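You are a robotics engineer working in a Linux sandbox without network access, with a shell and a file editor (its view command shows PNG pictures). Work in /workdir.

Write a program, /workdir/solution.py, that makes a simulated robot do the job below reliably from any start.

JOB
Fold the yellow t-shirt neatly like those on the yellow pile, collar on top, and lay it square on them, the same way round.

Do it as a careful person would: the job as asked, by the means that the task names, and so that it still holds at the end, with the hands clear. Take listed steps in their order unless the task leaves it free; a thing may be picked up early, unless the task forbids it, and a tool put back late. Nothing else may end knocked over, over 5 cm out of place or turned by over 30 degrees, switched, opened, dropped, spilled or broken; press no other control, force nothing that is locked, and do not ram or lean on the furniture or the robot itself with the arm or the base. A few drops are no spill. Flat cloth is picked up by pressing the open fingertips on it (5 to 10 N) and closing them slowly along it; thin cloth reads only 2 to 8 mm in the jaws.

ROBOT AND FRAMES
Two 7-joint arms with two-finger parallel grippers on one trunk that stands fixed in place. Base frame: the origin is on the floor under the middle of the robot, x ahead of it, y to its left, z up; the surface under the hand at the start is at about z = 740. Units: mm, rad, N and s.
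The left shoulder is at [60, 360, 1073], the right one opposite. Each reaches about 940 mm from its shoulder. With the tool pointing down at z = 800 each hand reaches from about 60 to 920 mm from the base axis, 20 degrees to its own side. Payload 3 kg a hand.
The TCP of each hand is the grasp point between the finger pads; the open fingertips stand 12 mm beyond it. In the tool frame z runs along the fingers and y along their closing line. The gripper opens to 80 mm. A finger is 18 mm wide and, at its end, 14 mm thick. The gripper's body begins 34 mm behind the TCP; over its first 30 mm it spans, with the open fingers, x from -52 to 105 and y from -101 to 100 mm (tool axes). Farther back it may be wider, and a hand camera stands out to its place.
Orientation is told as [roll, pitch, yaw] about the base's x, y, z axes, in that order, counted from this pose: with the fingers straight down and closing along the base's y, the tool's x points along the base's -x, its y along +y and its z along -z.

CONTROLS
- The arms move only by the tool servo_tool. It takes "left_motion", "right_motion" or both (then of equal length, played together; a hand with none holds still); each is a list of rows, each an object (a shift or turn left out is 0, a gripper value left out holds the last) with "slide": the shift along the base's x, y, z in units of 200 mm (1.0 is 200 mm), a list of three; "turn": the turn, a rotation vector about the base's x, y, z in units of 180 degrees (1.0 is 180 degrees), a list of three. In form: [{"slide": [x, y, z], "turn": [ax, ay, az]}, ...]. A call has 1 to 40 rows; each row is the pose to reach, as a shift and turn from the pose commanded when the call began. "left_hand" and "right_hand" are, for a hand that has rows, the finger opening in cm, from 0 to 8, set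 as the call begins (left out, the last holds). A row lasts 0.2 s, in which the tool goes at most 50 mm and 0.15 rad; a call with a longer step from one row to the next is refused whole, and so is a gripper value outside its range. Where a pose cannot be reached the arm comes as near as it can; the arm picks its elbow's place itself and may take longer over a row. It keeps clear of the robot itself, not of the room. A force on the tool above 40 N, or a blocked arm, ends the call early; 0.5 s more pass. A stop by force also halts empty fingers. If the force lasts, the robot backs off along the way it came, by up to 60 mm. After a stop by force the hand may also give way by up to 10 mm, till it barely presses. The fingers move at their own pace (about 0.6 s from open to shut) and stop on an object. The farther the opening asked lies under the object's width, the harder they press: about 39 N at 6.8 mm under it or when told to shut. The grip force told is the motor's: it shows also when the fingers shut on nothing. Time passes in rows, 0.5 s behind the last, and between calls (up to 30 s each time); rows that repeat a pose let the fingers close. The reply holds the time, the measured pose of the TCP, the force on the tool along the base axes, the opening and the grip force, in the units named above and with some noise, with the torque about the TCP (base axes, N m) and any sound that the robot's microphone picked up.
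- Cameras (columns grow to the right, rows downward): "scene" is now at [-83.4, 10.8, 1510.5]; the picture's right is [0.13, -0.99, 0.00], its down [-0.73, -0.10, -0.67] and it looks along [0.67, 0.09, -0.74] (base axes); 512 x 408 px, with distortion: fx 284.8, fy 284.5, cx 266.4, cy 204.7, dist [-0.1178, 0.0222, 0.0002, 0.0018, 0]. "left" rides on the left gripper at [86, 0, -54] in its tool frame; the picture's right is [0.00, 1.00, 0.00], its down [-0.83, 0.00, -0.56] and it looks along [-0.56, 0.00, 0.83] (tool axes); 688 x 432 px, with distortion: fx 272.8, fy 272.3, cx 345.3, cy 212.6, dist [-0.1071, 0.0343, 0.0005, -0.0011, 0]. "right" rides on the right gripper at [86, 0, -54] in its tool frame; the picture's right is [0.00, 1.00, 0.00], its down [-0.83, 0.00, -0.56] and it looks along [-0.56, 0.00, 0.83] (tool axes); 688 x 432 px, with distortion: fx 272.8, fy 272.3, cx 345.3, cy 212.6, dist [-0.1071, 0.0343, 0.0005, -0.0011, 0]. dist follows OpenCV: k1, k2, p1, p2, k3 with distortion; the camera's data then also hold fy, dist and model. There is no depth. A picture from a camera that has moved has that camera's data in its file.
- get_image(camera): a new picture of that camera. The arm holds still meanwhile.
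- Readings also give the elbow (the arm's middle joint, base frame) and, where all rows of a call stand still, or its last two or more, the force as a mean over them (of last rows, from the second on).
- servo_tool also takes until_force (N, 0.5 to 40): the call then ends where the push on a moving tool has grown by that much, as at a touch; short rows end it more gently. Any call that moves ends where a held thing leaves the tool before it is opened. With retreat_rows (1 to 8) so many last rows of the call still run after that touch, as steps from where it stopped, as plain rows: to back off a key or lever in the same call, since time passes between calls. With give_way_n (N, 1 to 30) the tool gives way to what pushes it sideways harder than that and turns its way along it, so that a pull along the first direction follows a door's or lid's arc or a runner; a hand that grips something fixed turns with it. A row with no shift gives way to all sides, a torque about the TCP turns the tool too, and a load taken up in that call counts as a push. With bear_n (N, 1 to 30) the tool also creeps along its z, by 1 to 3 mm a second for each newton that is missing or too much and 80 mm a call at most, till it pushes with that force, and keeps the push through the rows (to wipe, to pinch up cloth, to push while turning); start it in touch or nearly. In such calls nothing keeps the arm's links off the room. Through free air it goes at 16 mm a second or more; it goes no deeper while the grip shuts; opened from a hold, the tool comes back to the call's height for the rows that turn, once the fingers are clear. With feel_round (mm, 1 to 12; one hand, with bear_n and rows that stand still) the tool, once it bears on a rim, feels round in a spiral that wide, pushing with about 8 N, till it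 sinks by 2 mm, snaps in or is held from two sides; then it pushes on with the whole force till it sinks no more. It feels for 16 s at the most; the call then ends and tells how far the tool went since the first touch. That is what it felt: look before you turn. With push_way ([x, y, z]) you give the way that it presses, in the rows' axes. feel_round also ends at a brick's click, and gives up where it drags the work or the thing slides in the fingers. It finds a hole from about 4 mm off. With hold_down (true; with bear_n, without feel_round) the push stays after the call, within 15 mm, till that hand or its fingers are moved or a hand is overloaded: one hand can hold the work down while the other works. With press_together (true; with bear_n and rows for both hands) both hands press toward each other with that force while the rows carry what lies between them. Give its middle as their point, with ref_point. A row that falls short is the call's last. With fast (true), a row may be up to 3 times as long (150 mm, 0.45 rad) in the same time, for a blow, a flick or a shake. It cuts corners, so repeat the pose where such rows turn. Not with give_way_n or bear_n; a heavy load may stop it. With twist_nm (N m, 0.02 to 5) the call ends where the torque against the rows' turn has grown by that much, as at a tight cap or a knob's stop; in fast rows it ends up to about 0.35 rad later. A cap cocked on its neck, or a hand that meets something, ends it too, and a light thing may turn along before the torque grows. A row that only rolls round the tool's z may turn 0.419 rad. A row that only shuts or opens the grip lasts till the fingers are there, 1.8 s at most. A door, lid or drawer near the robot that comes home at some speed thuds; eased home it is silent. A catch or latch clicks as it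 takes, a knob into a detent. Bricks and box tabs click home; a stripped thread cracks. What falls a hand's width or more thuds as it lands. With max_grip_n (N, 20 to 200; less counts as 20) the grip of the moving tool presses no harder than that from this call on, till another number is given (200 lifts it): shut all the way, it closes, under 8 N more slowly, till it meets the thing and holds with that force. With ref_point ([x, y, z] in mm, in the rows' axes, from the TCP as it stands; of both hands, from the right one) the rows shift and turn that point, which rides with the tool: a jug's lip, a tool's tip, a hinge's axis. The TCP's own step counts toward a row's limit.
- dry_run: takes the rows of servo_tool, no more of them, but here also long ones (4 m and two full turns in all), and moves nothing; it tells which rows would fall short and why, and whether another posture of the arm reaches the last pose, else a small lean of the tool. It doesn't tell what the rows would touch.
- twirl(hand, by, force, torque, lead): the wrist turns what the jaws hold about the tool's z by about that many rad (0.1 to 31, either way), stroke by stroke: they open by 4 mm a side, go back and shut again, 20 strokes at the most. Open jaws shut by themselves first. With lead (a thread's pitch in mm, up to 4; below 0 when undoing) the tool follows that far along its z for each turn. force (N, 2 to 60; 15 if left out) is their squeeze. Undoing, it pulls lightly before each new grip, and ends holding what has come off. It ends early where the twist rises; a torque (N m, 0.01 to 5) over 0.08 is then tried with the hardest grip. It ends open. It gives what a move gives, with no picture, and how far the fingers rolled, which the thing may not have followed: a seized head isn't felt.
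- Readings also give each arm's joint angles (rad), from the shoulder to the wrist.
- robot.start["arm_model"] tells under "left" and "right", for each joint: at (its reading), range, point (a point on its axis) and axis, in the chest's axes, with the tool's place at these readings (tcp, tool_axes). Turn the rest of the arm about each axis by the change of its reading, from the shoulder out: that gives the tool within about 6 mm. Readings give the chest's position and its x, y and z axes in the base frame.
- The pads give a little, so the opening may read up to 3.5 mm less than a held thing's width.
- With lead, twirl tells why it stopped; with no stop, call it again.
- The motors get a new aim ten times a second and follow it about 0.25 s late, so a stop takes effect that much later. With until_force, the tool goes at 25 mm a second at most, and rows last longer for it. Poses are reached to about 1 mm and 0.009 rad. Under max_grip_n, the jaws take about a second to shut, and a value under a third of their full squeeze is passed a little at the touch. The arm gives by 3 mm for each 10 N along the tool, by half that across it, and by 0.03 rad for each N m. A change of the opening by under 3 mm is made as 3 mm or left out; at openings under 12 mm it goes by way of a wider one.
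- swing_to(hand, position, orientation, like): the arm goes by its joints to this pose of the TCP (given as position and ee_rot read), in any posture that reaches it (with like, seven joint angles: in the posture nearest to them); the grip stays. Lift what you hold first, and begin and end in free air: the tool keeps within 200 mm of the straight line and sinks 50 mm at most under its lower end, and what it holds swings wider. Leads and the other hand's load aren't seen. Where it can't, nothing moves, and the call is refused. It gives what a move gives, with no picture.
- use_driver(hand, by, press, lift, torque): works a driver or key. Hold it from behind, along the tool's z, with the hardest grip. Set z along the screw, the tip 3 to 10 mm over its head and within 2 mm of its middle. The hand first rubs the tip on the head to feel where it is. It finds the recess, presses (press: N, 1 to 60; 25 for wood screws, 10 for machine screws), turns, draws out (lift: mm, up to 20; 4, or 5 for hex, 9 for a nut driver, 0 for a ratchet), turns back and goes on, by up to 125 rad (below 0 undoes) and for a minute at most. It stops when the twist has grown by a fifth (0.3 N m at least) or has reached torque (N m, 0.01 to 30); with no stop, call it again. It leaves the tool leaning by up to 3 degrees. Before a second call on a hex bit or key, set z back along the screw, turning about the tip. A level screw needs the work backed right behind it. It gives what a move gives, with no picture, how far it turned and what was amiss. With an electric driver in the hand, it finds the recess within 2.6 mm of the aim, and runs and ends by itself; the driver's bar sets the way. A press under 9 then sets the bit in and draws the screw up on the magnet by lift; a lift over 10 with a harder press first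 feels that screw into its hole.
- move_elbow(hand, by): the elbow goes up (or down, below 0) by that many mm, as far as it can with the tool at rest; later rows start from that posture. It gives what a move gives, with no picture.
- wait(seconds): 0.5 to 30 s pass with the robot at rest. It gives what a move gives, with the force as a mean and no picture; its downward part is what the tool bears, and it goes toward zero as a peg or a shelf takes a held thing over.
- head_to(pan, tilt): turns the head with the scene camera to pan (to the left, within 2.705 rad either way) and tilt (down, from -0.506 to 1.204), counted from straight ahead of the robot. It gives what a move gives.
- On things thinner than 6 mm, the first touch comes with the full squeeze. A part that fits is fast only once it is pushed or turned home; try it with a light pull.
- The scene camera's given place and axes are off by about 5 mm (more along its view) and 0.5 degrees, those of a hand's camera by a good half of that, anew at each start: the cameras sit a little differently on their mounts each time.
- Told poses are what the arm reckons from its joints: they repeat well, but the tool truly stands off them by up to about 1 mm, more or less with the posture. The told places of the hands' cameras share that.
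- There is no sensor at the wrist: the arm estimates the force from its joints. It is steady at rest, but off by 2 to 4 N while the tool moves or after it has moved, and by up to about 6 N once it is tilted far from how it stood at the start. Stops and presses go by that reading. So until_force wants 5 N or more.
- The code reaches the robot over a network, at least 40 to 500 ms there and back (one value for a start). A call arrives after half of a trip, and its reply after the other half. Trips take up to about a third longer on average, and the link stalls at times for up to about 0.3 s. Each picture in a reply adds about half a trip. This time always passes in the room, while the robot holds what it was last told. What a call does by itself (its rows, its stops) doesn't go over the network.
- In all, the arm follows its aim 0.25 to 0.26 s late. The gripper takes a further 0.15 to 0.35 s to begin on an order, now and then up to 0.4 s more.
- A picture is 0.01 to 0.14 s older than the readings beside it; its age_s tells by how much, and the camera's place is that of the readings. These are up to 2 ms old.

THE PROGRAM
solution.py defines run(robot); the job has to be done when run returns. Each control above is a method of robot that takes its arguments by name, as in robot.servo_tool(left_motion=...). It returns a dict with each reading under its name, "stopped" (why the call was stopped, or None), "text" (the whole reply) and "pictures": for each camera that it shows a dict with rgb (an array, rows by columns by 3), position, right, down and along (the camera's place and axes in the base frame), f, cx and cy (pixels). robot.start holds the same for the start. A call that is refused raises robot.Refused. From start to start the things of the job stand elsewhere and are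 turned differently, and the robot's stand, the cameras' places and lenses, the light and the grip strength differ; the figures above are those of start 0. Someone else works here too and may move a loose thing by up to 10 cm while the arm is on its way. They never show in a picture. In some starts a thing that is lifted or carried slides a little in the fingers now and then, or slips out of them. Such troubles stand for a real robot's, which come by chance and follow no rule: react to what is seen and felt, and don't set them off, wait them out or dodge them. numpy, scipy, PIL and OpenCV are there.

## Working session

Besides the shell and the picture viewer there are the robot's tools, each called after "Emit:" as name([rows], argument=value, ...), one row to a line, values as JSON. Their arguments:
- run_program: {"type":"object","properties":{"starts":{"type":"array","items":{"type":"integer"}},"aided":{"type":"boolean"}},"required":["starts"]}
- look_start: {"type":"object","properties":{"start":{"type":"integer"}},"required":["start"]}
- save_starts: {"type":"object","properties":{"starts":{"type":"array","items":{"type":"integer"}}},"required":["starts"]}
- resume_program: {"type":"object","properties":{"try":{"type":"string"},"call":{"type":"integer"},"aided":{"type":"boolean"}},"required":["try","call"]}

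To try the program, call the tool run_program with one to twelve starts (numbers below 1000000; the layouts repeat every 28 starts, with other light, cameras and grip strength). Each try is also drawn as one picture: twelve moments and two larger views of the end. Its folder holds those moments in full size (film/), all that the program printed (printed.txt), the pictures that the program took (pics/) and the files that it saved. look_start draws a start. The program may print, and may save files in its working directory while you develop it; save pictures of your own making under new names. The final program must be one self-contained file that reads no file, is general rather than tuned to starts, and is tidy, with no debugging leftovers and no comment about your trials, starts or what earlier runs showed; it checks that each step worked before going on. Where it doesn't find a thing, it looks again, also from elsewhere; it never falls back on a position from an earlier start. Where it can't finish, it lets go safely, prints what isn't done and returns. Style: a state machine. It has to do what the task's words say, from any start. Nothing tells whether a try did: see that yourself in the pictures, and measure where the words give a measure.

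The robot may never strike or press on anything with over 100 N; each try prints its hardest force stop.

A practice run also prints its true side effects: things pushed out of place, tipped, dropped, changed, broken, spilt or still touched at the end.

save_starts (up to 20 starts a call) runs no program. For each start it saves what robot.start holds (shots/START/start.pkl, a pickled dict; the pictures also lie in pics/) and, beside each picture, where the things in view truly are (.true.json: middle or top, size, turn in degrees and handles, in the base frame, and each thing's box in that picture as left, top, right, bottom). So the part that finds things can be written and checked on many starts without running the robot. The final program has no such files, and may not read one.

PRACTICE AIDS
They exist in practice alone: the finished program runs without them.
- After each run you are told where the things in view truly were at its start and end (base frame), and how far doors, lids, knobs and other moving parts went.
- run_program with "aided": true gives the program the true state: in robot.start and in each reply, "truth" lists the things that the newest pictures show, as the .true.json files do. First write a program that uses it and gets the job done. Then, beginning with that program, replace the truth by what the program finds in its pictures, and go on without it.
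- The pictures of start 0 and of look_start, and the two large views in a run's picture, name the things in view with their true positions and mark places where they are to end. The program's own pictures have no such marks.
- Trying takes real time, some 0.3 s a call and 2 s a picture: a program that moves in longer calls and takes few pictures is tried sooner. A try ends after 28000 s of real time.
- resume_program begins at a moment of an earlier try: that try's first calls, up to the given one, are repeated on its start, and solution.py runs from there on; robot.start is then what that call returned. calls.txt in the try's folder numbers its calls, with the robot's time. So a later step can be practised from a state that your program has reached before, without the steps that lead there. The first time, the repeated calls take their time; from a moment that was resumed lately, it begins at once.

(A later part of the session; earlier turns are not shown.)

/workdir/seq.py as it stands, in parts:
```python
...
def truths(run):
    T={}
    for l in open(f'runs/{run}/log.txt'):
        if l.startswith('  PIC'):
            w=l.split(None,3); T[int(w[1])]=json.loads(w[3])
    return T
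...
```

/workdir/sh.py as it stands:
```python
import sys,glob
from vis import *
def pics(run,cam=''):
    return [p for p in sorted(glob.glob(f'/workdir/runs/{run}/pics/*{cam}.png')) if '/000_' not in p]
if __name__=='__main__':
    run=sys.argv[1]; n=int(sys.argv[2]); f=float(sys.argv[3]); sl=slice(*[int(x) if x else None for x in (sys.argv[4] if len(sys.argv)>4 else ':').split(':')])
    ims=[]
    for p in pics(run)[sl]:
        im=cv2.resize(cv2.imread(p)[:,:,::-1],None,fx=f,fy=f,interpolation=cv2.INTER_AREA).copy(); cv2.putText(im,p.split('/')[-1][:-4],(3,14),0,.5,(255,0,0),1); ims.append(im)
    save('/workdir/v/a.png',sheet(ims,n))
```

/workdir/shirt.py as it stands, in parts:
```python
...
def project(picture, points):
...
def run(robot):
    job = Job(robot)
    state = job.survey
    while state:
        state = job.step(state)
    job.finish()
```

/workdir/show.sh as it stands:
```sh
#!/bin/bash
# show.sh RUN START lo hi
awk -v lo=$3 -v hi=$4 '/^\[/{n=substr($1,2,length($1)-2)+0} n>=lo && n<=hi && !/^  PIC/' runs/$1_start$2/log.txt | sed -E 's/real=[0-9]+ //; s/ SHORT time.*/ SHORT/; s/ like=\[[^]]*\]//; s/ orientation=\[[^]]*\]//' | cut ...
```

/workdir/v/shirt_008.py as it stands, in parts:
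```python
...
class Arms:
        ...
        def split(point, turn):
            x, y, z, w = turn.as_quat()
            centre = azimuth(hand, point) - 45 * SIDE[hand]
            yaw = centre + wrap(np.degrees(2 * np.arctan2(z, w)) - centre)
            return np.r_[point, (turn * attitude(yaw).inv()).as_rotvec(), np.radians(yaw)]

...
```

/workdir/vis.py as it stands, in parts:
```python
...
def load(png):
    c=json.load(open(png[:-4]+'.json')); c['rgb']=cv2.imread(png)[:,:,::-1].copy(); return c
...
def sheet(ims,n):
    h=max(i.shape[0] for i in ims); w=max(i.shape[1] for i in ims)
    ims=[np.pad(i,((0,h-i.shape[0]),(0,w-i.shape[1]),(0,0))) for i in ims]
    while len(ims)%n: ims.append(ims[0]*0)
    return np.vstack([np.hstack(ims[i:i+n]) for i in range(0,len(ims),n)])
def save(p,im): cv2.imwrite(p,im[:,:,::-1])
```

View /workdir/v/a.png

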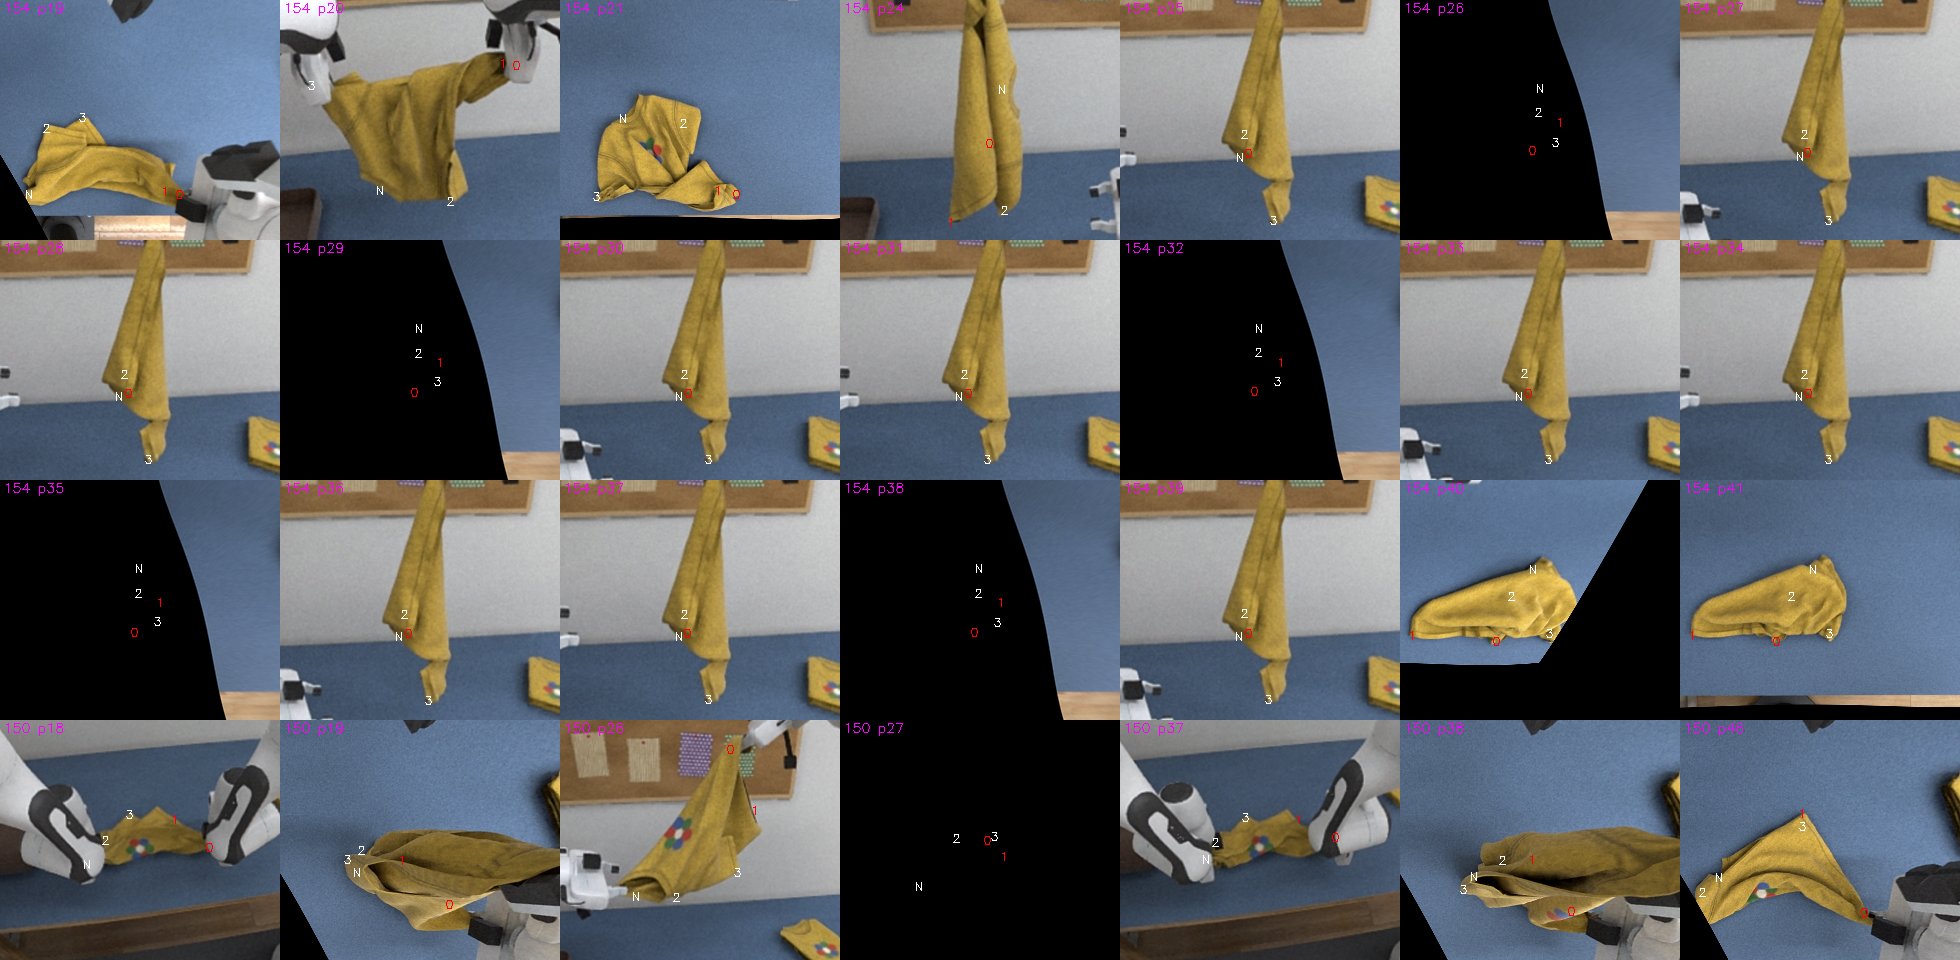

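```bash
cd /workdir; python - <<'E'
from seq import *
T=truths('017_start154')
for i in (25,26,27,29,32,35,38):
    t=[x for x in T[i] if x['name']=='yellow t-shirt'][0]; print(i,t['own_corners'],t['neck'])
ps=pics('017_start154')
ims=[cv2.resize(load(ps[i])['rgb'],(688,432)) for i in (26,29,38)]
ims.append(cv2.resize(load(ps[25])['rgb'],(688,432)))
save('v/a.png',sheet(ims,2))
E
./show.sh 017 154 94 132 150 | grep -v get_image;  grep -h "^# STATE shake_out" -A12 runs/017*/log.txt | grep -c "g0.0"
```

```text
25 [[517.0, -141.0, 1144.0], [595.0, -202.0, 1418.0], [613.0, -152.0, 1127.0], [535.0, -210.0, 952.0]] [673.0, -156.0, 1028.0]
26 [[523.0, -132.0, 1143.0], [594.0, -202.0, 1417.0], [618.0, -145.0, 1128.0], [545.0, -189.0, 950.0]] [680.0, -149.0, 1030.0]
27 [[520.0, -135.0, 1144.0], [594.0, -202.0, 1417.0], [616.0, -148.0, 1127.0], [542.0, -196.0, 950.0]] [677.0, -150.0, 1029.0]
29 [[520.0, -136.0, 1143.0], [594.0, -202.0, 1417.0], [617.0, -145.0, 1127.0], [546.0, -193.0, 949.0]] [679.0, -145.0, 1030.0]
32 [[521.0, -136.0, 1143.0], [595.0, -203.0, 1417.0], [618.0, -146.0, 1127.0], [547.0, -193.0, 949.0]] [680.0, -146.0, 1029.0]
35 [[520.0, -136.0, 1143.0], [594.0, -202.0, 1418.0], [617.0, -145.0, 1128.0], [546.0, -193.0, 950.0]] [679.0, -146.0, 1030.0]
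38 [[520.0, -136.0, 1143.0], [594.0, -203.0, 1417.0], [617.0, -145.0, 1128.0], [545.0, -193.0, 950.0]] [679.0, -146.0, 1030.0]
[95] t=177.5  left_hand=8.0 L(528,43,964) g79.8 F(4,0,2) R(590,-190,1450) g1.4 F(-2,-3,-1) E (184,310,1371) (108,-362,1396) Q 0.37,0.17,0.02,2.41,2.00
[98] t=180.9   L(683,-261,836) g79.8 F(3,1,2) R(590,-189,1450) g1.4 F(-1,-2,0) E (305,146,1098) (108,-362,1396) Q 0.70,1.24,0.05,0.94,1.97,0.61,-2.27 
[99] t=182.7  left_hand=0.0 L(683,-262,836) g0.0 F(4,-0,3) R(590,-190,1450) g1.4 F(-0,-2,0) E (305,145,1098) (108,-362,1396) Q 0.70,1.24,0.06,0.94,1.9
[100] t=185.8  left_hand=8.0 L(630,-68,890) g79.8 F(5,-2,2) R(590,-190,1450) g1.4 F(-1,-2,-1) E (287,245,1277) (108,-362,1396) Q 0.44,0.64,0.07,1.87,2
# STATE shake_out
[101] t=188.7  left_hand=8.0 L(530,90,1170) g79.8 F(5,-1,2) R(590,-189,1450) g1.4 F(-0,-2,-0) E (55,362,1400) (109,-362,1396) Q 0.30,-0.27,-0.00,2.40,
[103] t=190.8  left_hand=8.0 L(527,44,975) g79.8 F(5,1,2) R(589,-189,1451) g1.4 F(-0,-2,-1) E (177,314,1374) (109,-362,1396) Q 0.34,0.14,0.04,2.42,1.9
[106] t=194.3   L(683,-257,856) g79.8 F(5,-1,3) R(590,-190,1450) g1.4 F(-0,-3,-1) E (307,151,1119) (109,-362,1396) Q 0.68,1.18,0.09,1.01,1.96,0.61,-2.
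[107] t=195.8  left_hand=0.0 L(683,-257,856) g0.0 F(5,-0,3) R(590,-189,1450) g1.4 F(0,-3,-2) E (307,151,1119) (109,-362,1396) Q 0.68,1.18,0.09,1.01,1.
[108] t=198.8  left_hand=8.0 L(630,-58,911) g79.4 F(5,-1,3) R(590,-190,1450) g1.4 F(-0,-2,-2) E (278,254,1291) (109,-362,1396) Q 0.43,0.58,0.07,1.91,2
# STATE shake_out
[109] t=201.4  left_hand=8.0 L(530,90,1170) g79.4 F(4,0,1) R(590,-190,1450) g1.4 F(-1,-2,-0) E (55,362,1400) (106,-362,1396) Q 0.30,-0.27,0.00,2.40,1.
[111] t=203.5  left_hand=8.0 L(528,44,976) g79.4 F(5,-0,2) R(590,-190,1450) g1.4 F(-1,-1,-0) E (176,315,1375) (106,-362,1396) Q 0.34,0.14,0.05,2.41,1.
[114] t=206.9   L(685,-264,868) g79.4 F(3,-0,3) R(590,-190,1450) g1.4 F(-0,-3,0) E (303,147,1116) (106,-362,1396) Q 0.70,1.18,0.06,0.97,1.94,0.59,-2.2
[115] t=208.6  left_hand=0.0 L(686,-264,867) g0.0 F(4,-1,2) R(590,-190,1450) g1.4 F(-1,-3,0) E (304,147,1116) (106,-362,1396) Q 0.70,1.18,0.07,0.97,1.
[116] t=211.6  left_hand=8.0 L(630,-59,922) g80.0 F(5,-2,3) R(591,-190,1450) g1.4 F(-1,-3,-1) E (273,254,1297) (106,-362,1396) Q 0.44,0.56,0.07,1.92,2
# STATE shake_out
[117] t=214.1  left_hand=8.0 L(530,90,1171) g80.0 F(4,-1,2) R(590,-190,1450) g1.4 F(0,-2,-0) E (55,362,1400) (106,-362,1396) Q 0.31,-0.27,-0.01,2.40,1
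[119] t=216.2  left_hand=8.0 L(526,43,974) g80.0 F(4,-1,3) R(589,-190,1450) g1.4 F(-1,-2,0) E (177,314,1375) (106,-362,1396) Q 0.35,0.14,0.04,2.42,1.9
[122] t=219.7   L(685,-264,880) g80.0 F(4,-1,2) R(589,-190,1450) g1.4 F(0,-4,-2) E (302,148,1128) (105,-363,1396) Q 0.70,1.15,0.06,1.00,1.94,0.59,-2.2
[123] t=221.6  left_hand=0.0 L(685,-263,880) g0.0 F(4,-0,2) R(589,-190,1450) g1.4 F(0,-4,-2) E (302,148,1127) (105,-362,1396) Q 0.70,1.15,0.06,1.00,1.
[124] t=224.6  left_hand=8.0 L(629,-58,935) g79.4 F(4,-2,2) R(590,-190,1450) g1.4 F(-0,-2,-1) E (266,255,1303) (106,-362,1396) Q 0.45,0.53,0.05,1.92,2
# STATE shake_out
[125] t=227.2  left_hand=8.0 L(530,90,1170) g79.4 F(3,-1,1) R(590,-190,1450) g1.4 F(-1,-1,-1) E (56,364,1400) (108,-362,1396) Q 0.33,-0.27,-0.03,2.40,
[127] t=229.3  left_hand=8.0 L(528,44,974) g79.4 F(5,-1,3) R(589,-190,1451) g1.4 F(-3,-1,-1) E (177,313,1374) (108,-362,1396) Q 0.37,0.14,0.02,2.42,1.
[130] t=232.7   L(685,-264,891) g79.4 F(5,0,1) R(590,-191,1450) g1.4 F(-2,-1,-1) E (302,150,1136) (108,-362,1396) Q 0.70,1.12,0.07,1.02,1.92,0.58,-2.2
[131] t=234.4  left_hand=0.0 L(684,-264,892) g0.0 F(5,1,3) R(590,-190,1450) g1.4 F(-1,-1,-2) E (302,150,1136) (109,-362,1396) Q 0.70,1.12,0.08,1.02,1.
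[132] t=237.5  left_hand=8.0 L(630,-58,948) g80.0 F(4,-1,2) R(590,-189,1450) g1.4 F(-1,-2,-1) E (261,258,1309) (109,-362,1396) Q 0.45,0.51,0.06,1.93,2
# STATE put_down

15
```

View /workdir/v/a.png

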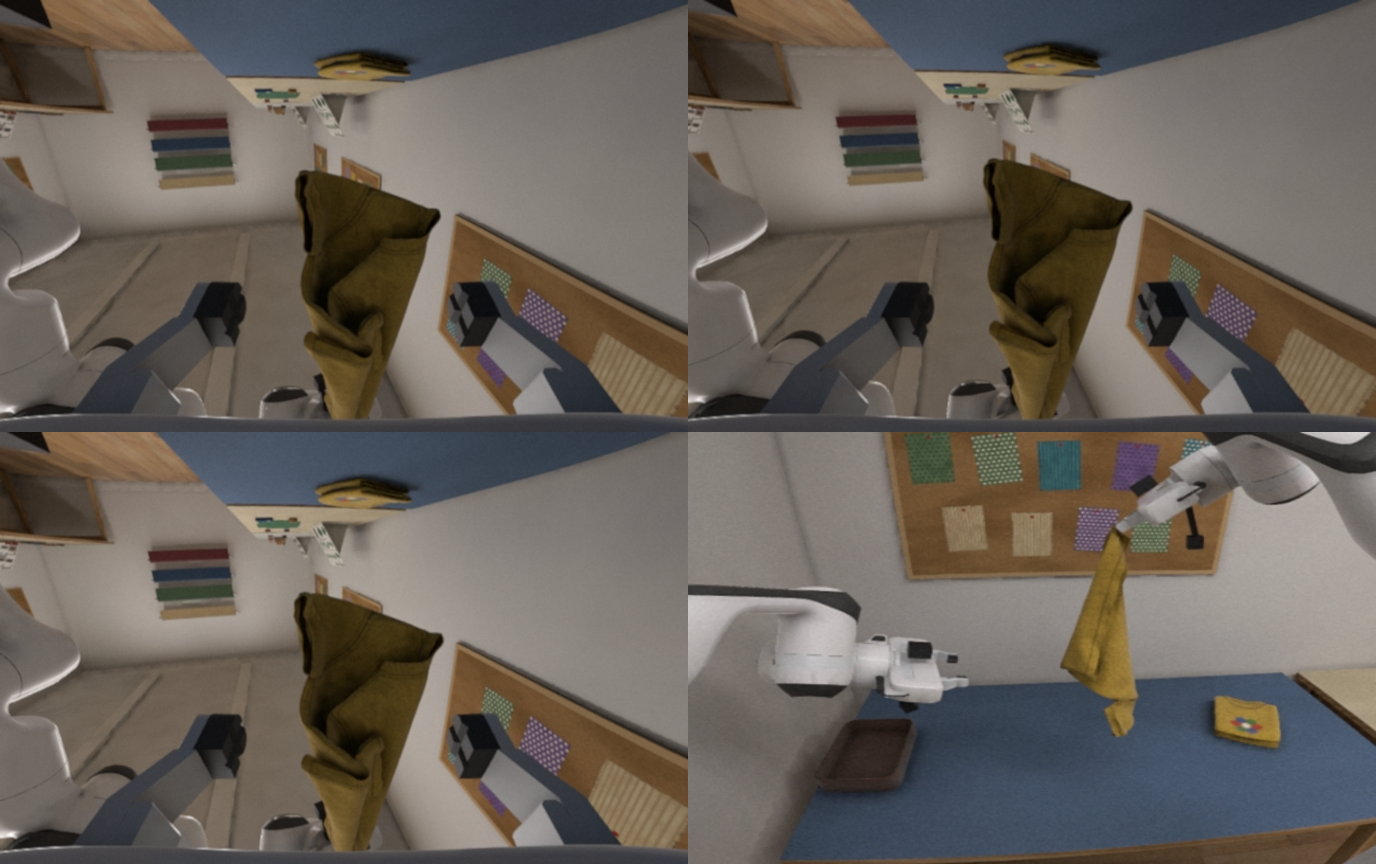

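```bash
cd /workdir; cat > miss.py <<'E'
import sys,glob,re,json,numpy as np
for d in sorted(glob.glob(f'runs/{sys.argv[1]}_start*')):
    st='';T=None
    for l in open(d+'/log.txt'):
        if l.startswith('# STATE'): st=l.split()[2]
        if l.startswith('  PIC'):
            w=l.split(None,3); t=[x for x in json.loads(w[3]) if x['name']=='yellow t-shirt']; pic=int(w[1]); T=t[0] if t else T
        m=re.match(r'\[(\d+)\].* (left|right)_hand=0.0 L\(([^)]*)\) g([\d.]+).* R\(([^)]*)\) g([\d.]+)',l)
        if m and st=='shake_out':
            p,g=(m[3],m[4]) if m[2]=='left' else (m[5],m[6]); p=np.array([float(x) for x in p.split(',')])
            C=np.array(T['own_corners']+[T['neck']]); i=np.linalg.norm(C-p,axis=1).argmin(); j=C[:,2].argmin()
            if float(g)<0.8 or len(sys.argv)>2: print(d[-3:],m[1],'p',pic,m[2],'g',g,p,'nearest','0123N'[i],C[i]-p,'lowest','0123N'[j],C[j]-p)
E
python miss.py 017
```

```text
143 36 p 11 left g 0.0 [ 707. -228. 1010.] nearest 2 [-56. 121. -10.] lowest 2 [-56. 121. -10.]
154 99 p 27 left g 0.0 [ 683. -262.  836.] nearest 3 [-141.   66.  114.] lowest 3 [-141.   66.  114.]
154 107 p 30 left g 0.0 [ 683. -257.  856.] nearest 3 [-137.   64.   94.] lowest 3 [-137.   64.   94.]
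154 115 p 33 left g 0.0 [ 686. -264.  867.] nearest 3 [-140.   70.   83.] lowest 3 [-140.   70.   83.]
154 123 p 36 left g 0.0 [ 685. -263.  880.] nearest 3 [-140.   69.   70.] lowest 3 [-140.   69.   70.]
154 131 p 39 left g 0.0 [ 684. -264.  892.] nearest 3 [-139.   70.   58.] lowest 3 [-139.   70.   58.]
154 169 p 48 right g 0.0 [657.  12. 996.] nearest 3 [ -60. -103.   -4.] lowest 3 [ -60. -103.   -4.]
154 177 p 51 right g 0.0 [ 653.   17. 1006.] nearest 3 [ -52. -102.  -15.] lowest 3 [ -52. -102.  -15.]
155 273 p 62 left g 0.0 [ 622. -177. 1041.] nearest 1 [-92.  26.  42.] lowest 1 [-92.  26.  42.]
155 334 p 78 left g 0.0 [ 707. -202.  990.] nearest 1 [-33.  77. -13.] lowest 1 [-33.  77. -13.]
155 342 p 81 left g 0.0 [ 698. -197.  997.] nearest 1 [-18.  39. -31.] lowest 1 [-18.  39. -31.]
155 350 p 84 left g 0.0 [ 685. -199. 1001.] nearest 1 [  0.  17. -35.] lowest 1 [  0.  17. -35.]
161 208 p 43 left g 0.0 [ 718. -287.  991.] nearest 1 [-55.  98.   5.] lowest 1 [-55.  98.   5.]
166 193 p 42 left g 0.0 [ 607. -191.  996.] nearest 3 [42. 50. 27.] lowest 0 [-69.  31.  -9.]
166 201 p 45 left g 0.0 [ 603. -188. 1005.] nearest 3 [40. 55. 17.] lowest 0 [-67.  34. -17.]
```

```bash
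cd /workdir; cat > lowp.py <<'E'
import sys,pickle,json,numpy as np,cv2
from seq import *
import shirt as S
def draw(run,i):
    ps=pics(run); T=truths(run); out=[]
    for k in (i-1,i):
        c=load(ps[k]); im=np.clip(c['rgb']*1.4,0,255).astype(np.uint8).copy()
        t=[x for x in T[k] if x['name']=='yellow t-shirt']
        if t:
            for n,q in enumerate(t[0]['own_corners']+[t[0]['neck']]):
                a,b=project(c,q); cv2.putText(im,'0123N'[n],(int(a)-4,int(b)+4),0,.5,(255,0,0),2)
        im=im[:408,144:544] if k==i-1 else im[:408,106:406]
        cv2.putText(im,f'{run[-3:]} p{k}',(3,14),0,.5,(255,0,255),1); out.append(im)
    return np.hstack(out)
ims=[draw('017_start'+a.split(':')[0],int(a.split(':')[1])) for a in sys.argv[1:]]
save('v/a.png',sheet(ims,3))
E
python lowp.py 143:11 154:48 154:51 155:62 155:78 155:81 161:43 166:42 166:45; ./show.sh 017 154 160 178 140
```

```text
[160] t=291.3   L(590,106,1300) g2.5 F(2,0,1) R(590,-246,1300) g4.3 F(-1,-1,1) E (88,348,1398) (76,-389,1398) Q 0.19,-0.16,0.08,1.87,0.77,1.
[161] t=293.7  right_hand=8.0 L(590,106,1300) g2.5 F(2,0,1) R(590,-246,1300) g80.0 F(-1,-2,1) E (88,348,1398) (76,-389,1398) Q 0.19,-0.16,0.
# STATE shake_out
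[162] t=295.8  right_hand=8.0 L(560,-20,1450) g2.5 F(3,-0,0) R(500,-300,1170) g80.0 F(-0,-2,1) E (125,323,1391) (1,-454,1380) Q 0.29,-0.03,0
[163] t=295.8 get_image camera=scene L(560,-20,1450) g2.5 F(3,-0,0) R(500,-300,1170) g80.0 F(-0,-2,1) E (125,323,1391) (1,-454,1380) Q 0.29,
[164] t=298.0 swing_to hand=right position=[499.6, -300.0, 1170.1] L(560,-20,1450) g2.5 F(2,-2,0) R(500,-300,1170) g80.0 F(-1,-1,1) E (125,3
[165] t=299.1  right_hand=8.0 L(559,-20,1451) g2.5 F(3,-0,-1) R(497,-253,1095) g80.0 F(-1,-3,1) E (125,323,1391) (46,-378,1399) Q 0.29,-0.03
[166] t=299.1 get_image camera=right L(559,-20,1451) g2.5 F(3,-0,-1) R(497,-253,1095) g80.0 F(-1,-3,1) E (125,323,1391) (46,-378,1399) Q 0.2
[167] t=299.1 get_image camera=scene L(559,-20,1451) g2.5 F(3,-0,-1) R(497,-253,1095) g80.0 F(-1,-3,1) E (125,323,1391) (46,-378,1399) Q 0.2
[168] t=302.3   L(559,-20,1450) g2.5 F(3,-0,1) R(657,12,996) g80.0 F(-2,-2,0) E (125,323,1391) (252,-285,1326) Q 0.29,-0.02,0.21,1.41,0.65,1
[169] t=304.0  right_hand=0.0 L(560,-20,1450) g2.5 F(2,0,1) R(657,12,996) g0.0 F(-2,-2,1) E (125,323,1391) (252,-285,1326) Q 0.29,-0.02,0.21
[170] t=307.2  right_hand=8.0 L(561,-20,1450) g2.5 F(3,-0,-1) R(605,-181,1049) g79.4 F(-1,-2,0) E (125,323,1391) (170,-353,1380) Q 0.29,-0.0
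# STATE shake_out
[171] t=309.4  right_hand=8.0 L(559,-20,1451) g2.5 F(3,-0,0) R(500,-301,1171) g79.4 F(-1,-3,-1) E (124,323,1391) (16,-378,1396) Q 0.29,-0.03
[172] t=309.4 get_image camera=scene L(559,-20,1451) g2.5 F(3,-0,0) R(500,-301,1171) g79.4 F(-1,-3,-1) E (124,323,1391) (16,-378,1396) Q 0.2
[173] t=310.9  right_hand=8.0 L(559,-21,1451) g2.5 F(1,-0,1) R(496,-254,1095) g79.4 F(-0,-3,-0) E (124,323,1391) (46,-376,1399) Q 0.29,-0.03
[174] t=310.9 get_image camera=right L(559,-21,1451) g2.5 F(1,-0,1) R(496,-254,1095) g79.4 F(-0,-3,-0) E (124,323,1391) (46,-376,1399) Q 0.2
[175] t=310.9 get_image camera=scene L(559,-21,1451) g2.5 F(1,-0,1) R(496,-254,1095) g79.4 F(-0,-3,-0) E (124,323,1391) (46,-376,1399) Q 0.2
[176] t=314.0   L(560,-20,1451) g2.5 F(2,-0,3) R(653,17,1007) g79.4 F(-2,-3,0) E (125,323,1391) (247,-287,1331) Q 0.29,-0.03,0.21,1.42,0.66,
[177] t=315.8  right_hand=0.0 L(560,-20,1451) g2.5 F(3,0,1) R(653,17,1006) g0.0 F(-2,-2,0) E (125,323,1391) (247,-287,1331) Q 0.29,-0.03,0.2
[178] t=318.9  right_hand=8.0 L(560,-20,1451) g2.5 F(2,1,0) R(598,-181,1063) g79.9 F(-1,-1,1) E (125,323,1391) (157,-355,1385) Q 0.29,-0.03,
# STATE shake_out
```

View /workdir/v/a.png

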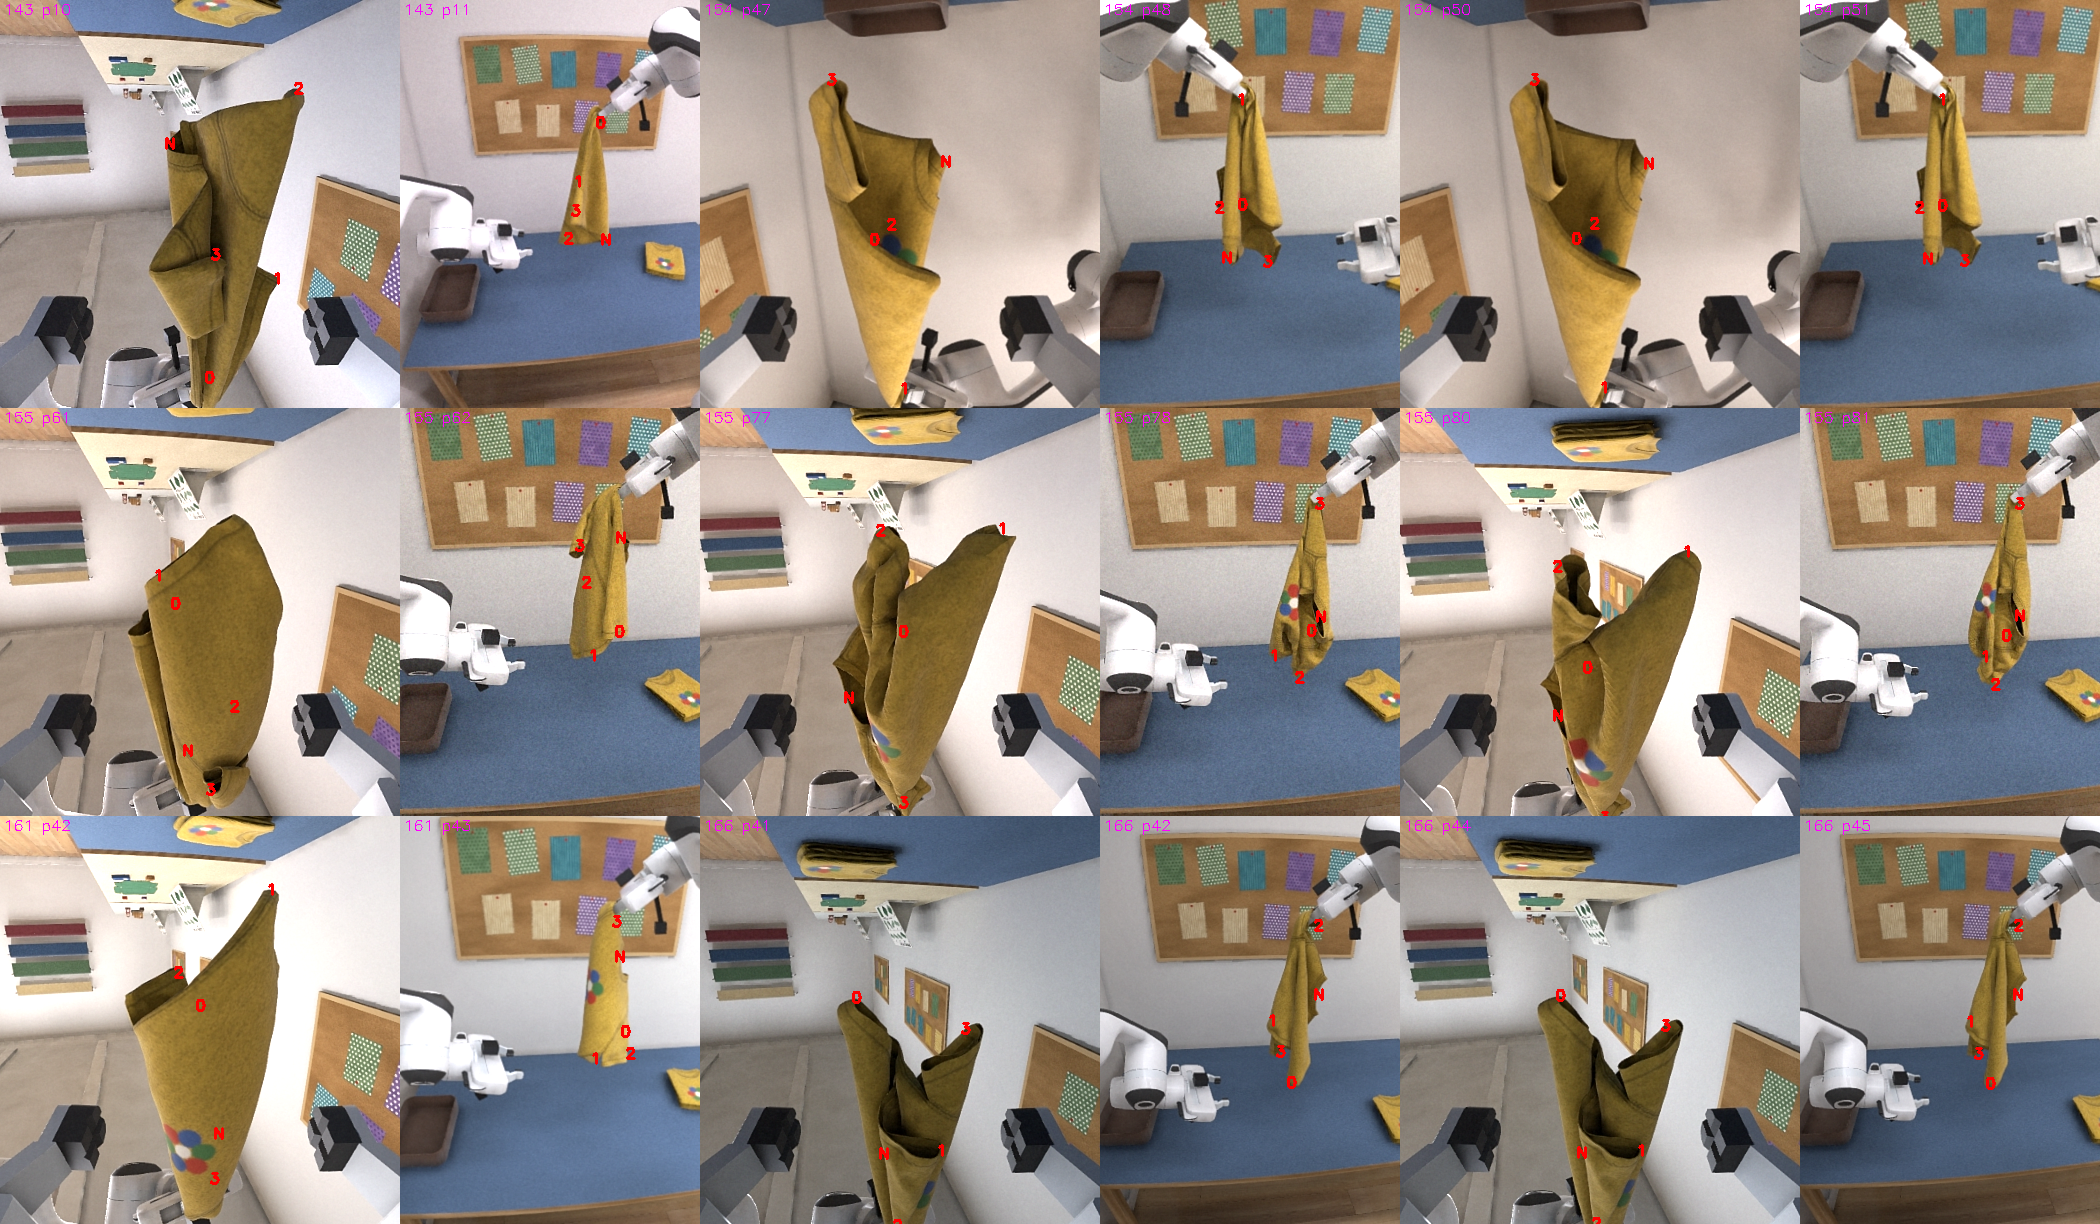

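```bash
cd /workdir; python miss.py 017 all | awk '{$3="";print}' | sed 's/  */ /g; s/\. / /g; s/\.\]/]/g' | cut -c1-110
```

```text
140 18 6 right g 3.2 [ 577 -62 1115] nearest 0 [-15 -16 -23] lowest 0 [-15 -16 -23]
140 36 11 left g 2.4 [ 623 -196 1020] nearest 2 [-29 7 -26] lowest 2 [-29 7 -26]
140 46 14 right g 2.7 [597 -2 986] nearest 0 [ -8 -41 -20] lowest 0 [ -8 -41 -20]
143 18 6 right g 4.0 [ 554 -38 1245] nearest 1 [23 13 2] lowest 0 [-11 -5 -25]
143 36 11 left g 0.0 [ 707 -228 1010] nearest 2 [-56 121 -10] lowest 2 [-56 121 -10]
143 44 14 left g 2.6 [ 664 -180 1026] nearest N [-42 -19 25] lowest 2 [-32 59 -21]
143 53 17 right g 1.7 [ 612 -28 1006] nearest 0 [-26 -66 -16] lowest 0 [-26 -66 -16]
146 19 6 right g 3.4 [ 562 -42 1180] nearest 0 [-5 -3 5] lowest 0 [-5 -3 5]
146 37 11 left g 4.9 [ 608 -162 1046] nearest 2 [ 9 15 -20] lowest 2 [ 9 15 -20]
146 46 14 right g 2.9 [ 558 -102 1076] nearest 0 [ 1 -8 -10] lowest 0 [ 1 -8 -10]
146 55 17 left g 4.9 [ 607 -140 1036] nearest 2 [ 17 -19 -21] lowest 2 [ 17 -19 -21]
148 19 6 right g 3.2 [ 542 -13 1235] nearest 0 [-15 -8 -20] lowest 0 [-15 -8 -20]
148 37 11 left g 1.8 [ 697 -214 1017] nearest 2 [-47 82 -16] lowest 2 [-47 82 -16]
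148 46 14 right g 2.5 [547 -37 981] nearest 0 [ -5 -12 -26] lowest 0 [ -5 -12 -26]
148 126 27 left g 2.9 [ 586 -162 1011] nearest 0 [30 35 13] lowest 0 [30 35 13]
148 135 30 right g 2.9 [ 582 -7 1021] nearest 2 [-11 15 26] lowest N [-41 -41 -5]
148 145 33 left g 4.3 [ 582 -102 1131] nearest 1 [ -8 -47 -13] lowest 1 [ -8 -47 -13]
148 154 36 right g 3.6 [ 567 7 1035] nearest 2 [-38 3 -16] lowest 2 [-38 3 -16]
148 178 41 right g 3.6 [ 567 13 1030] nearest 2 [ 6 -1 -15] lowest 2 [ 6 -1 -15]
148 187 44 left g 3.2 [ 613 -147 1026] nearest 0 [-12 6 -31] lowest 0 [-12 6 -31]
150 19 6 right g 2.3 [ 562 -28 1176] nearest 0 [ 4 -6 27] lowest 0 [ 4 -6 27]
150 37 11 left g 4.8 [ 613 -168 1026] nearest 2 [ 47 -21 13] lowest N [-76 15 1]
150 46 14 right g 2.7 [ 598 -73 1065] nearest 0 [-53 0 18] lowest 0 [-53 0 18]
150 55 17 left g 4.4 [ 608 -152 1031] nearest 2 [ 7 -36 5] lowest N [-53 -14 -12]
150 73 22 left g 5.0 [ 627 -152 1025] nearest 2 [ -9 -26 7] lowest N [-49 35 -9]
150 82 25 right g 2.5 [ 562 -78 1056] nearest 0 [-27 23 11] lowest 0 [-27 23 11]
150 99 30 left g 4.6 [ 592 -124 1046] nearest N [-29 3 -16] lowest N [-29 3 -16]
150 108 33 right g 3.4 [ 552 -56 1060] nearest 0 [ 20 -27 7] lowest 0 [ 20 -27 7]
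150 118 36 left g 4.2 [ 643 -177 1041] nearest 2 [-29 -29 7] lowest N [-57 26 -17]
150 136 41 left g 3.4 [ 626 -146 1000] nearest 2 [ 11 -35 -9] lowest 2 [ 11 -35 -9]
150 146 44 right g 2.3 [ 617 -46 1021] nearest 0 [-12 -21 -22] lowest 0 [-12 -21 -22]
151 19 6 right g 2.8 [ 547 -8 1206] nearest 0 [14 -2 -6] lowest 0 [14 -2 -6]
151 37 11 left g 2.9 [ 617 -187 1055] nearest N [-43 29 -16] lowest N [-43 29 -16]
151 46 14 right g 2.8 [ 567 -46 1045] nearest 0 [-17 2 -9] lowest 0 [-17 2 -9]
151 56 17 left g 3.6 [ 647 -192 1026] nearest 2 [ -3 12 -23] lowest 2 [ -3 12 -23]
154 18 6 right g 3.5 [ 547 -32 1245] nearest 0 [-16 -4 -25] lowest 0 [-16 -4 -25]
154 36 11 left g 3.4 [ 638 -162 1056] nearest N [-34 21 -17] lowest N [-34 21 -17]
154 45 14 right g 4.6 [ 542 -62 1086] nearest 0 [-22 -17 -27] lowest 0 [-22 -17 -27]
154 55 17 left g 3.4 [ 592 -146 1076] nearest N [-13 20 -14] lowest N [-13 20 -14]
154 89 24 right g 1.3 [542 22 981] nearest 1 [-12 11 -21] lowest 1 [-12 11 -21]
154 99 27 left g 0.0 [ 683 -262 836] nearest 3 [-141 66 114] lowest 3 [-141 66 114]
154 107 30 left g 0.0 [ 683 -257 856] nearest 3 [-137 64 94] lowest 3 [-137 64 94]
154 115 33 left g 0.0 [ 686 -264 867] nearest 3 [-140 70 83] lowest 3 [-140 70 83]
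154 123 36 left g 0.0 [ 685 -263 880] nearest 3 [-140 69 70] lowest 3 [-140 69 70]
154 131 39 left g 0.0 [ 684 -264 892] nearest 3 [-139 70 58] lowest 3 [-139 70 58]
154 159 45 left g 2.5 [ 542 -227 1011] nearest 1 [-21 0 -18] lowest 1 [-21 0 -18]
154 169 48 right g 0.0 [657 12 996] nearest 3 [ -60 -103 -4] lowest 3 [ -60 -103 -4]
154 177 51 right g 0.0 [ 653 17 1006] nearest 3 [ -52 -102 -15] lowest 3 [ -52 -102 -15]
154 185 54 right g 1.9 [ 655 23 1017] nearest 3 [ -51 -104 -25] lowest 3 [ -51 -104 -25]
154 197 57 right g 4.4 [ 517 -78 1021] nearest 3 [ 0 -2 -30] lowest 3 [ 0 -2 -30]
154 206 60 left g 2.0 [ 591 -142 996] nearest 1 [-37 12 -21] lowest 1 [-37 12 -21]
154 215 63 right g 3.8 [ 552 -86 1006] nearest 3 [-17 8 -26] lowest 3 [-17 8 -26]
155 44 12 left g 3.2 [ 558 -182 1010] nearest 0 [-33 5 -12] lowest 0 [-33 5 -12]
155 54 15 right g 4.1 [ 603 -23 1041] nearest 2 [-56 21 -21] lowest 2 [-56 21 -21]
155 63 18 left g 3.1 [ 597 -148 1061] nearest 0 [-21 22 -17] lowest 0 [-21 22 -17]
155 72 21 right g 3.6 [ 602 -33 1031] nearest 2 [ 2 43 -23] lowest 2 [ 2 43 -23]
155 142 33 left g 2.0 [ 603 -197 985] nearest 1 [-14 44 36] lowest 0 [26 57 30]
155 151 36 right g 2.3 [ 587 23 1016] nearest 2 [ -8 -24 50] lowest N [-53 -68 -9]
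155 160 39 left g 2.0 [ 632 -182 1041] nearest 0 [18 21 25] lowest 0 [18 21 25]
155 169 42 right g 4.1 [ 588 -37 1020] nearest N [-45 -4 -10] lowest N [-45 -4 -10]
155 264 59 right g 3.1 [ 607 33 1011] nearest N [-59 -9 35] lowest 3 [ -24 -103 24]
155 273 62 left g 0.0 [ 622 -177 1041] nearest 1 [-92 26 42] lowest 1 [-92 26 42]
155 281 65 left g 3.1 [ 604 -164 1061] nearest 1 [-79 22 23] lowest 1 [-79 22 23]
155 290 68 right g 4.0 [ 592 -56 1076] nearest 2 [-1 7 76] lowest 3 [-77 -47 15]
155 299 71 left g 2.3 [ 602 -172 1065] nearest 1 [-71 31 19] lowest 1 [-71 31 19]
155 334 78 left g 0.0 [ 707 -202 990] nearest 1 [-33 77 -13] lowest 1 [-33 77 -13]
155 342 81 left g 0.0 [ 698 -197 997] nearest 1 [-18 39 -31] lowest 1 [-18 39 -31]
155 350 84 left g 0.0 [ 685 -199 1001] nearest 1 [ 0 17 -35] lowest 1 [ 0 17 -35]
160 19 6 right g 3.6 [ 536 -22 1216] nearest 0 [ -3 -2 -16] lowest 0 [ -3 -2 -16]
160 37 11 left g 2.4 [ 626 -158 1036] nearest N [-13 -50 11] lowest 2 [ 2 61 -23]
160 46 14 right g 2.7 [ 576 -30 1016] nearest 0 [-17 -27 -23] lowest 0 [-17 -27 -23]
161 18 6 right g 2.5 [ 568 -62 1115] nearest 0 [-25 -12 -17] lowest 0 [-25 -12 -17]
161 36 11 left g 3.2 [ 608 -153 1016] nearest 2 [-33 0 -20] lowest 2 [-33 0 -20]
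161 45 14 right g 1.6 [ 597 -62 1011] nearest 0 [-34 -19 -17] lowest 0 [-34 -19 -17]
161 189 37 left g 2.5 [ 652 -241 1096] nearest 1 [ -8 35 -21] lowest 1 [ -8 35 -21]
161 198 40 right g 2.3 [ 612 -52 1006] nearest 3 [ 6 35 -23] lowest 3 [ 6 35 -23]
161 208 43 left g 0.0 [ 718 -287 991] nearest 1 [-55 98 5] lowest 1 [-55 98 5]
161 216 46 left g 2.8 [ 609 -158 1027] nearest 1 [-27 22 -31] lowest 1 [-27 22 -31]
161 225 49 right g 2.8 [ 526 -67 1016] nearest 3 [ -2 -29 -28] lowest 3 [ -2 -29 -28]
163 19 6 right g 6.1 [ 532 -23 1246] nearest 0 [-17 -5 -28] lowest 0 [-17 -5 -28]
163 41 11 left g 3.9 [ 642 -178 1091] nearest N [-49 56 -18] lowest N [-49 56 -18]
163 50 14 right g 3.2 [ 502 -42 1101] nearest 0 [ -6 8 -24] lowest 0 [ -6 8 -24]
163 60 17 left g 2.0 [ 641 -218 1051] nearest 2 [-49 11 -20] lowest 2 [-49 11 -20]
163 181 36 left g 2.7 [ 581 -132 1181] nearest 0 [-15 19 -26] lowest 0 [-15 19 -26]
163 190 39 right g 3.1 [ 572 27 1031] nearest 2 [ -2 -29 -25] lowest 2 [ -2 -29 -25]
163 199 42 left g 1.7 [ 682 -247 1001] nearest 3 [-75 32 16] lowest 0 [-45 83 -24]
163 211 45 left g 1.9 [ 638 -188 991] nearest 3 [-5 19 22] lowest 0 [-25 77 -17]
163 220 48 right g 3.2 [ 577 -61 1000] nearest 2 [ -8 -18 -23] lowest 2 [ -8 -18 -23]
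163 230 51 left g 2.6 [ 567 -158 1011] nearest 3 [ 15 -23 8] lowest 0 [ -8 27 -29]
166 18 6 right g 4.2 [ 563 -33 1241] nearest 1 [23 -7 1] lowest 0 [-12 -14 -22]
166 36 11 left g 2.7 [ 588 -122 1090] nearest N [10 31 21] lowest N [10 31 21]
166 45 14 right g 1.9 [ 568 -42 1051] nearest 1 [ -5 -19 22] lowest 0 [ -7 -56 -22]
166 54 17 left g 4.2 [ 572 -152 1006] nearest 2 [ 6 -42 -9] lowest 2 [ 6 -42 -9]
166 175 36 left g 1.9 [ 602 -187 1095] nearest 0 [-60 33 -9] lowest 0 [-60 33 -9]
166 184 39 right g 2.7 [602 -51 982] nearest 2 [-22 -47 -27] lowest 2 [-22 -47 -27]
166 193 42 left g 0.0 [ 607 -191 996] nearest 3 [42 50 27] lowest 0 [-69 31 -9]
166 201 45 left g 0.0 [ 603 -188 1005] nearest 3 [40 55 17] lowest 0 [-67 34 -17]
166 209 48 left g 2.7 [ 571 -189 1022] nearest 0 [-33 34 -35] lowest 0 [-33 34 -35]
166 219 51 right g 2.7 [ 546 -68 1020] nearest 2 [-20 -20 -23] lowest 2 [-20 -20 -23]
```

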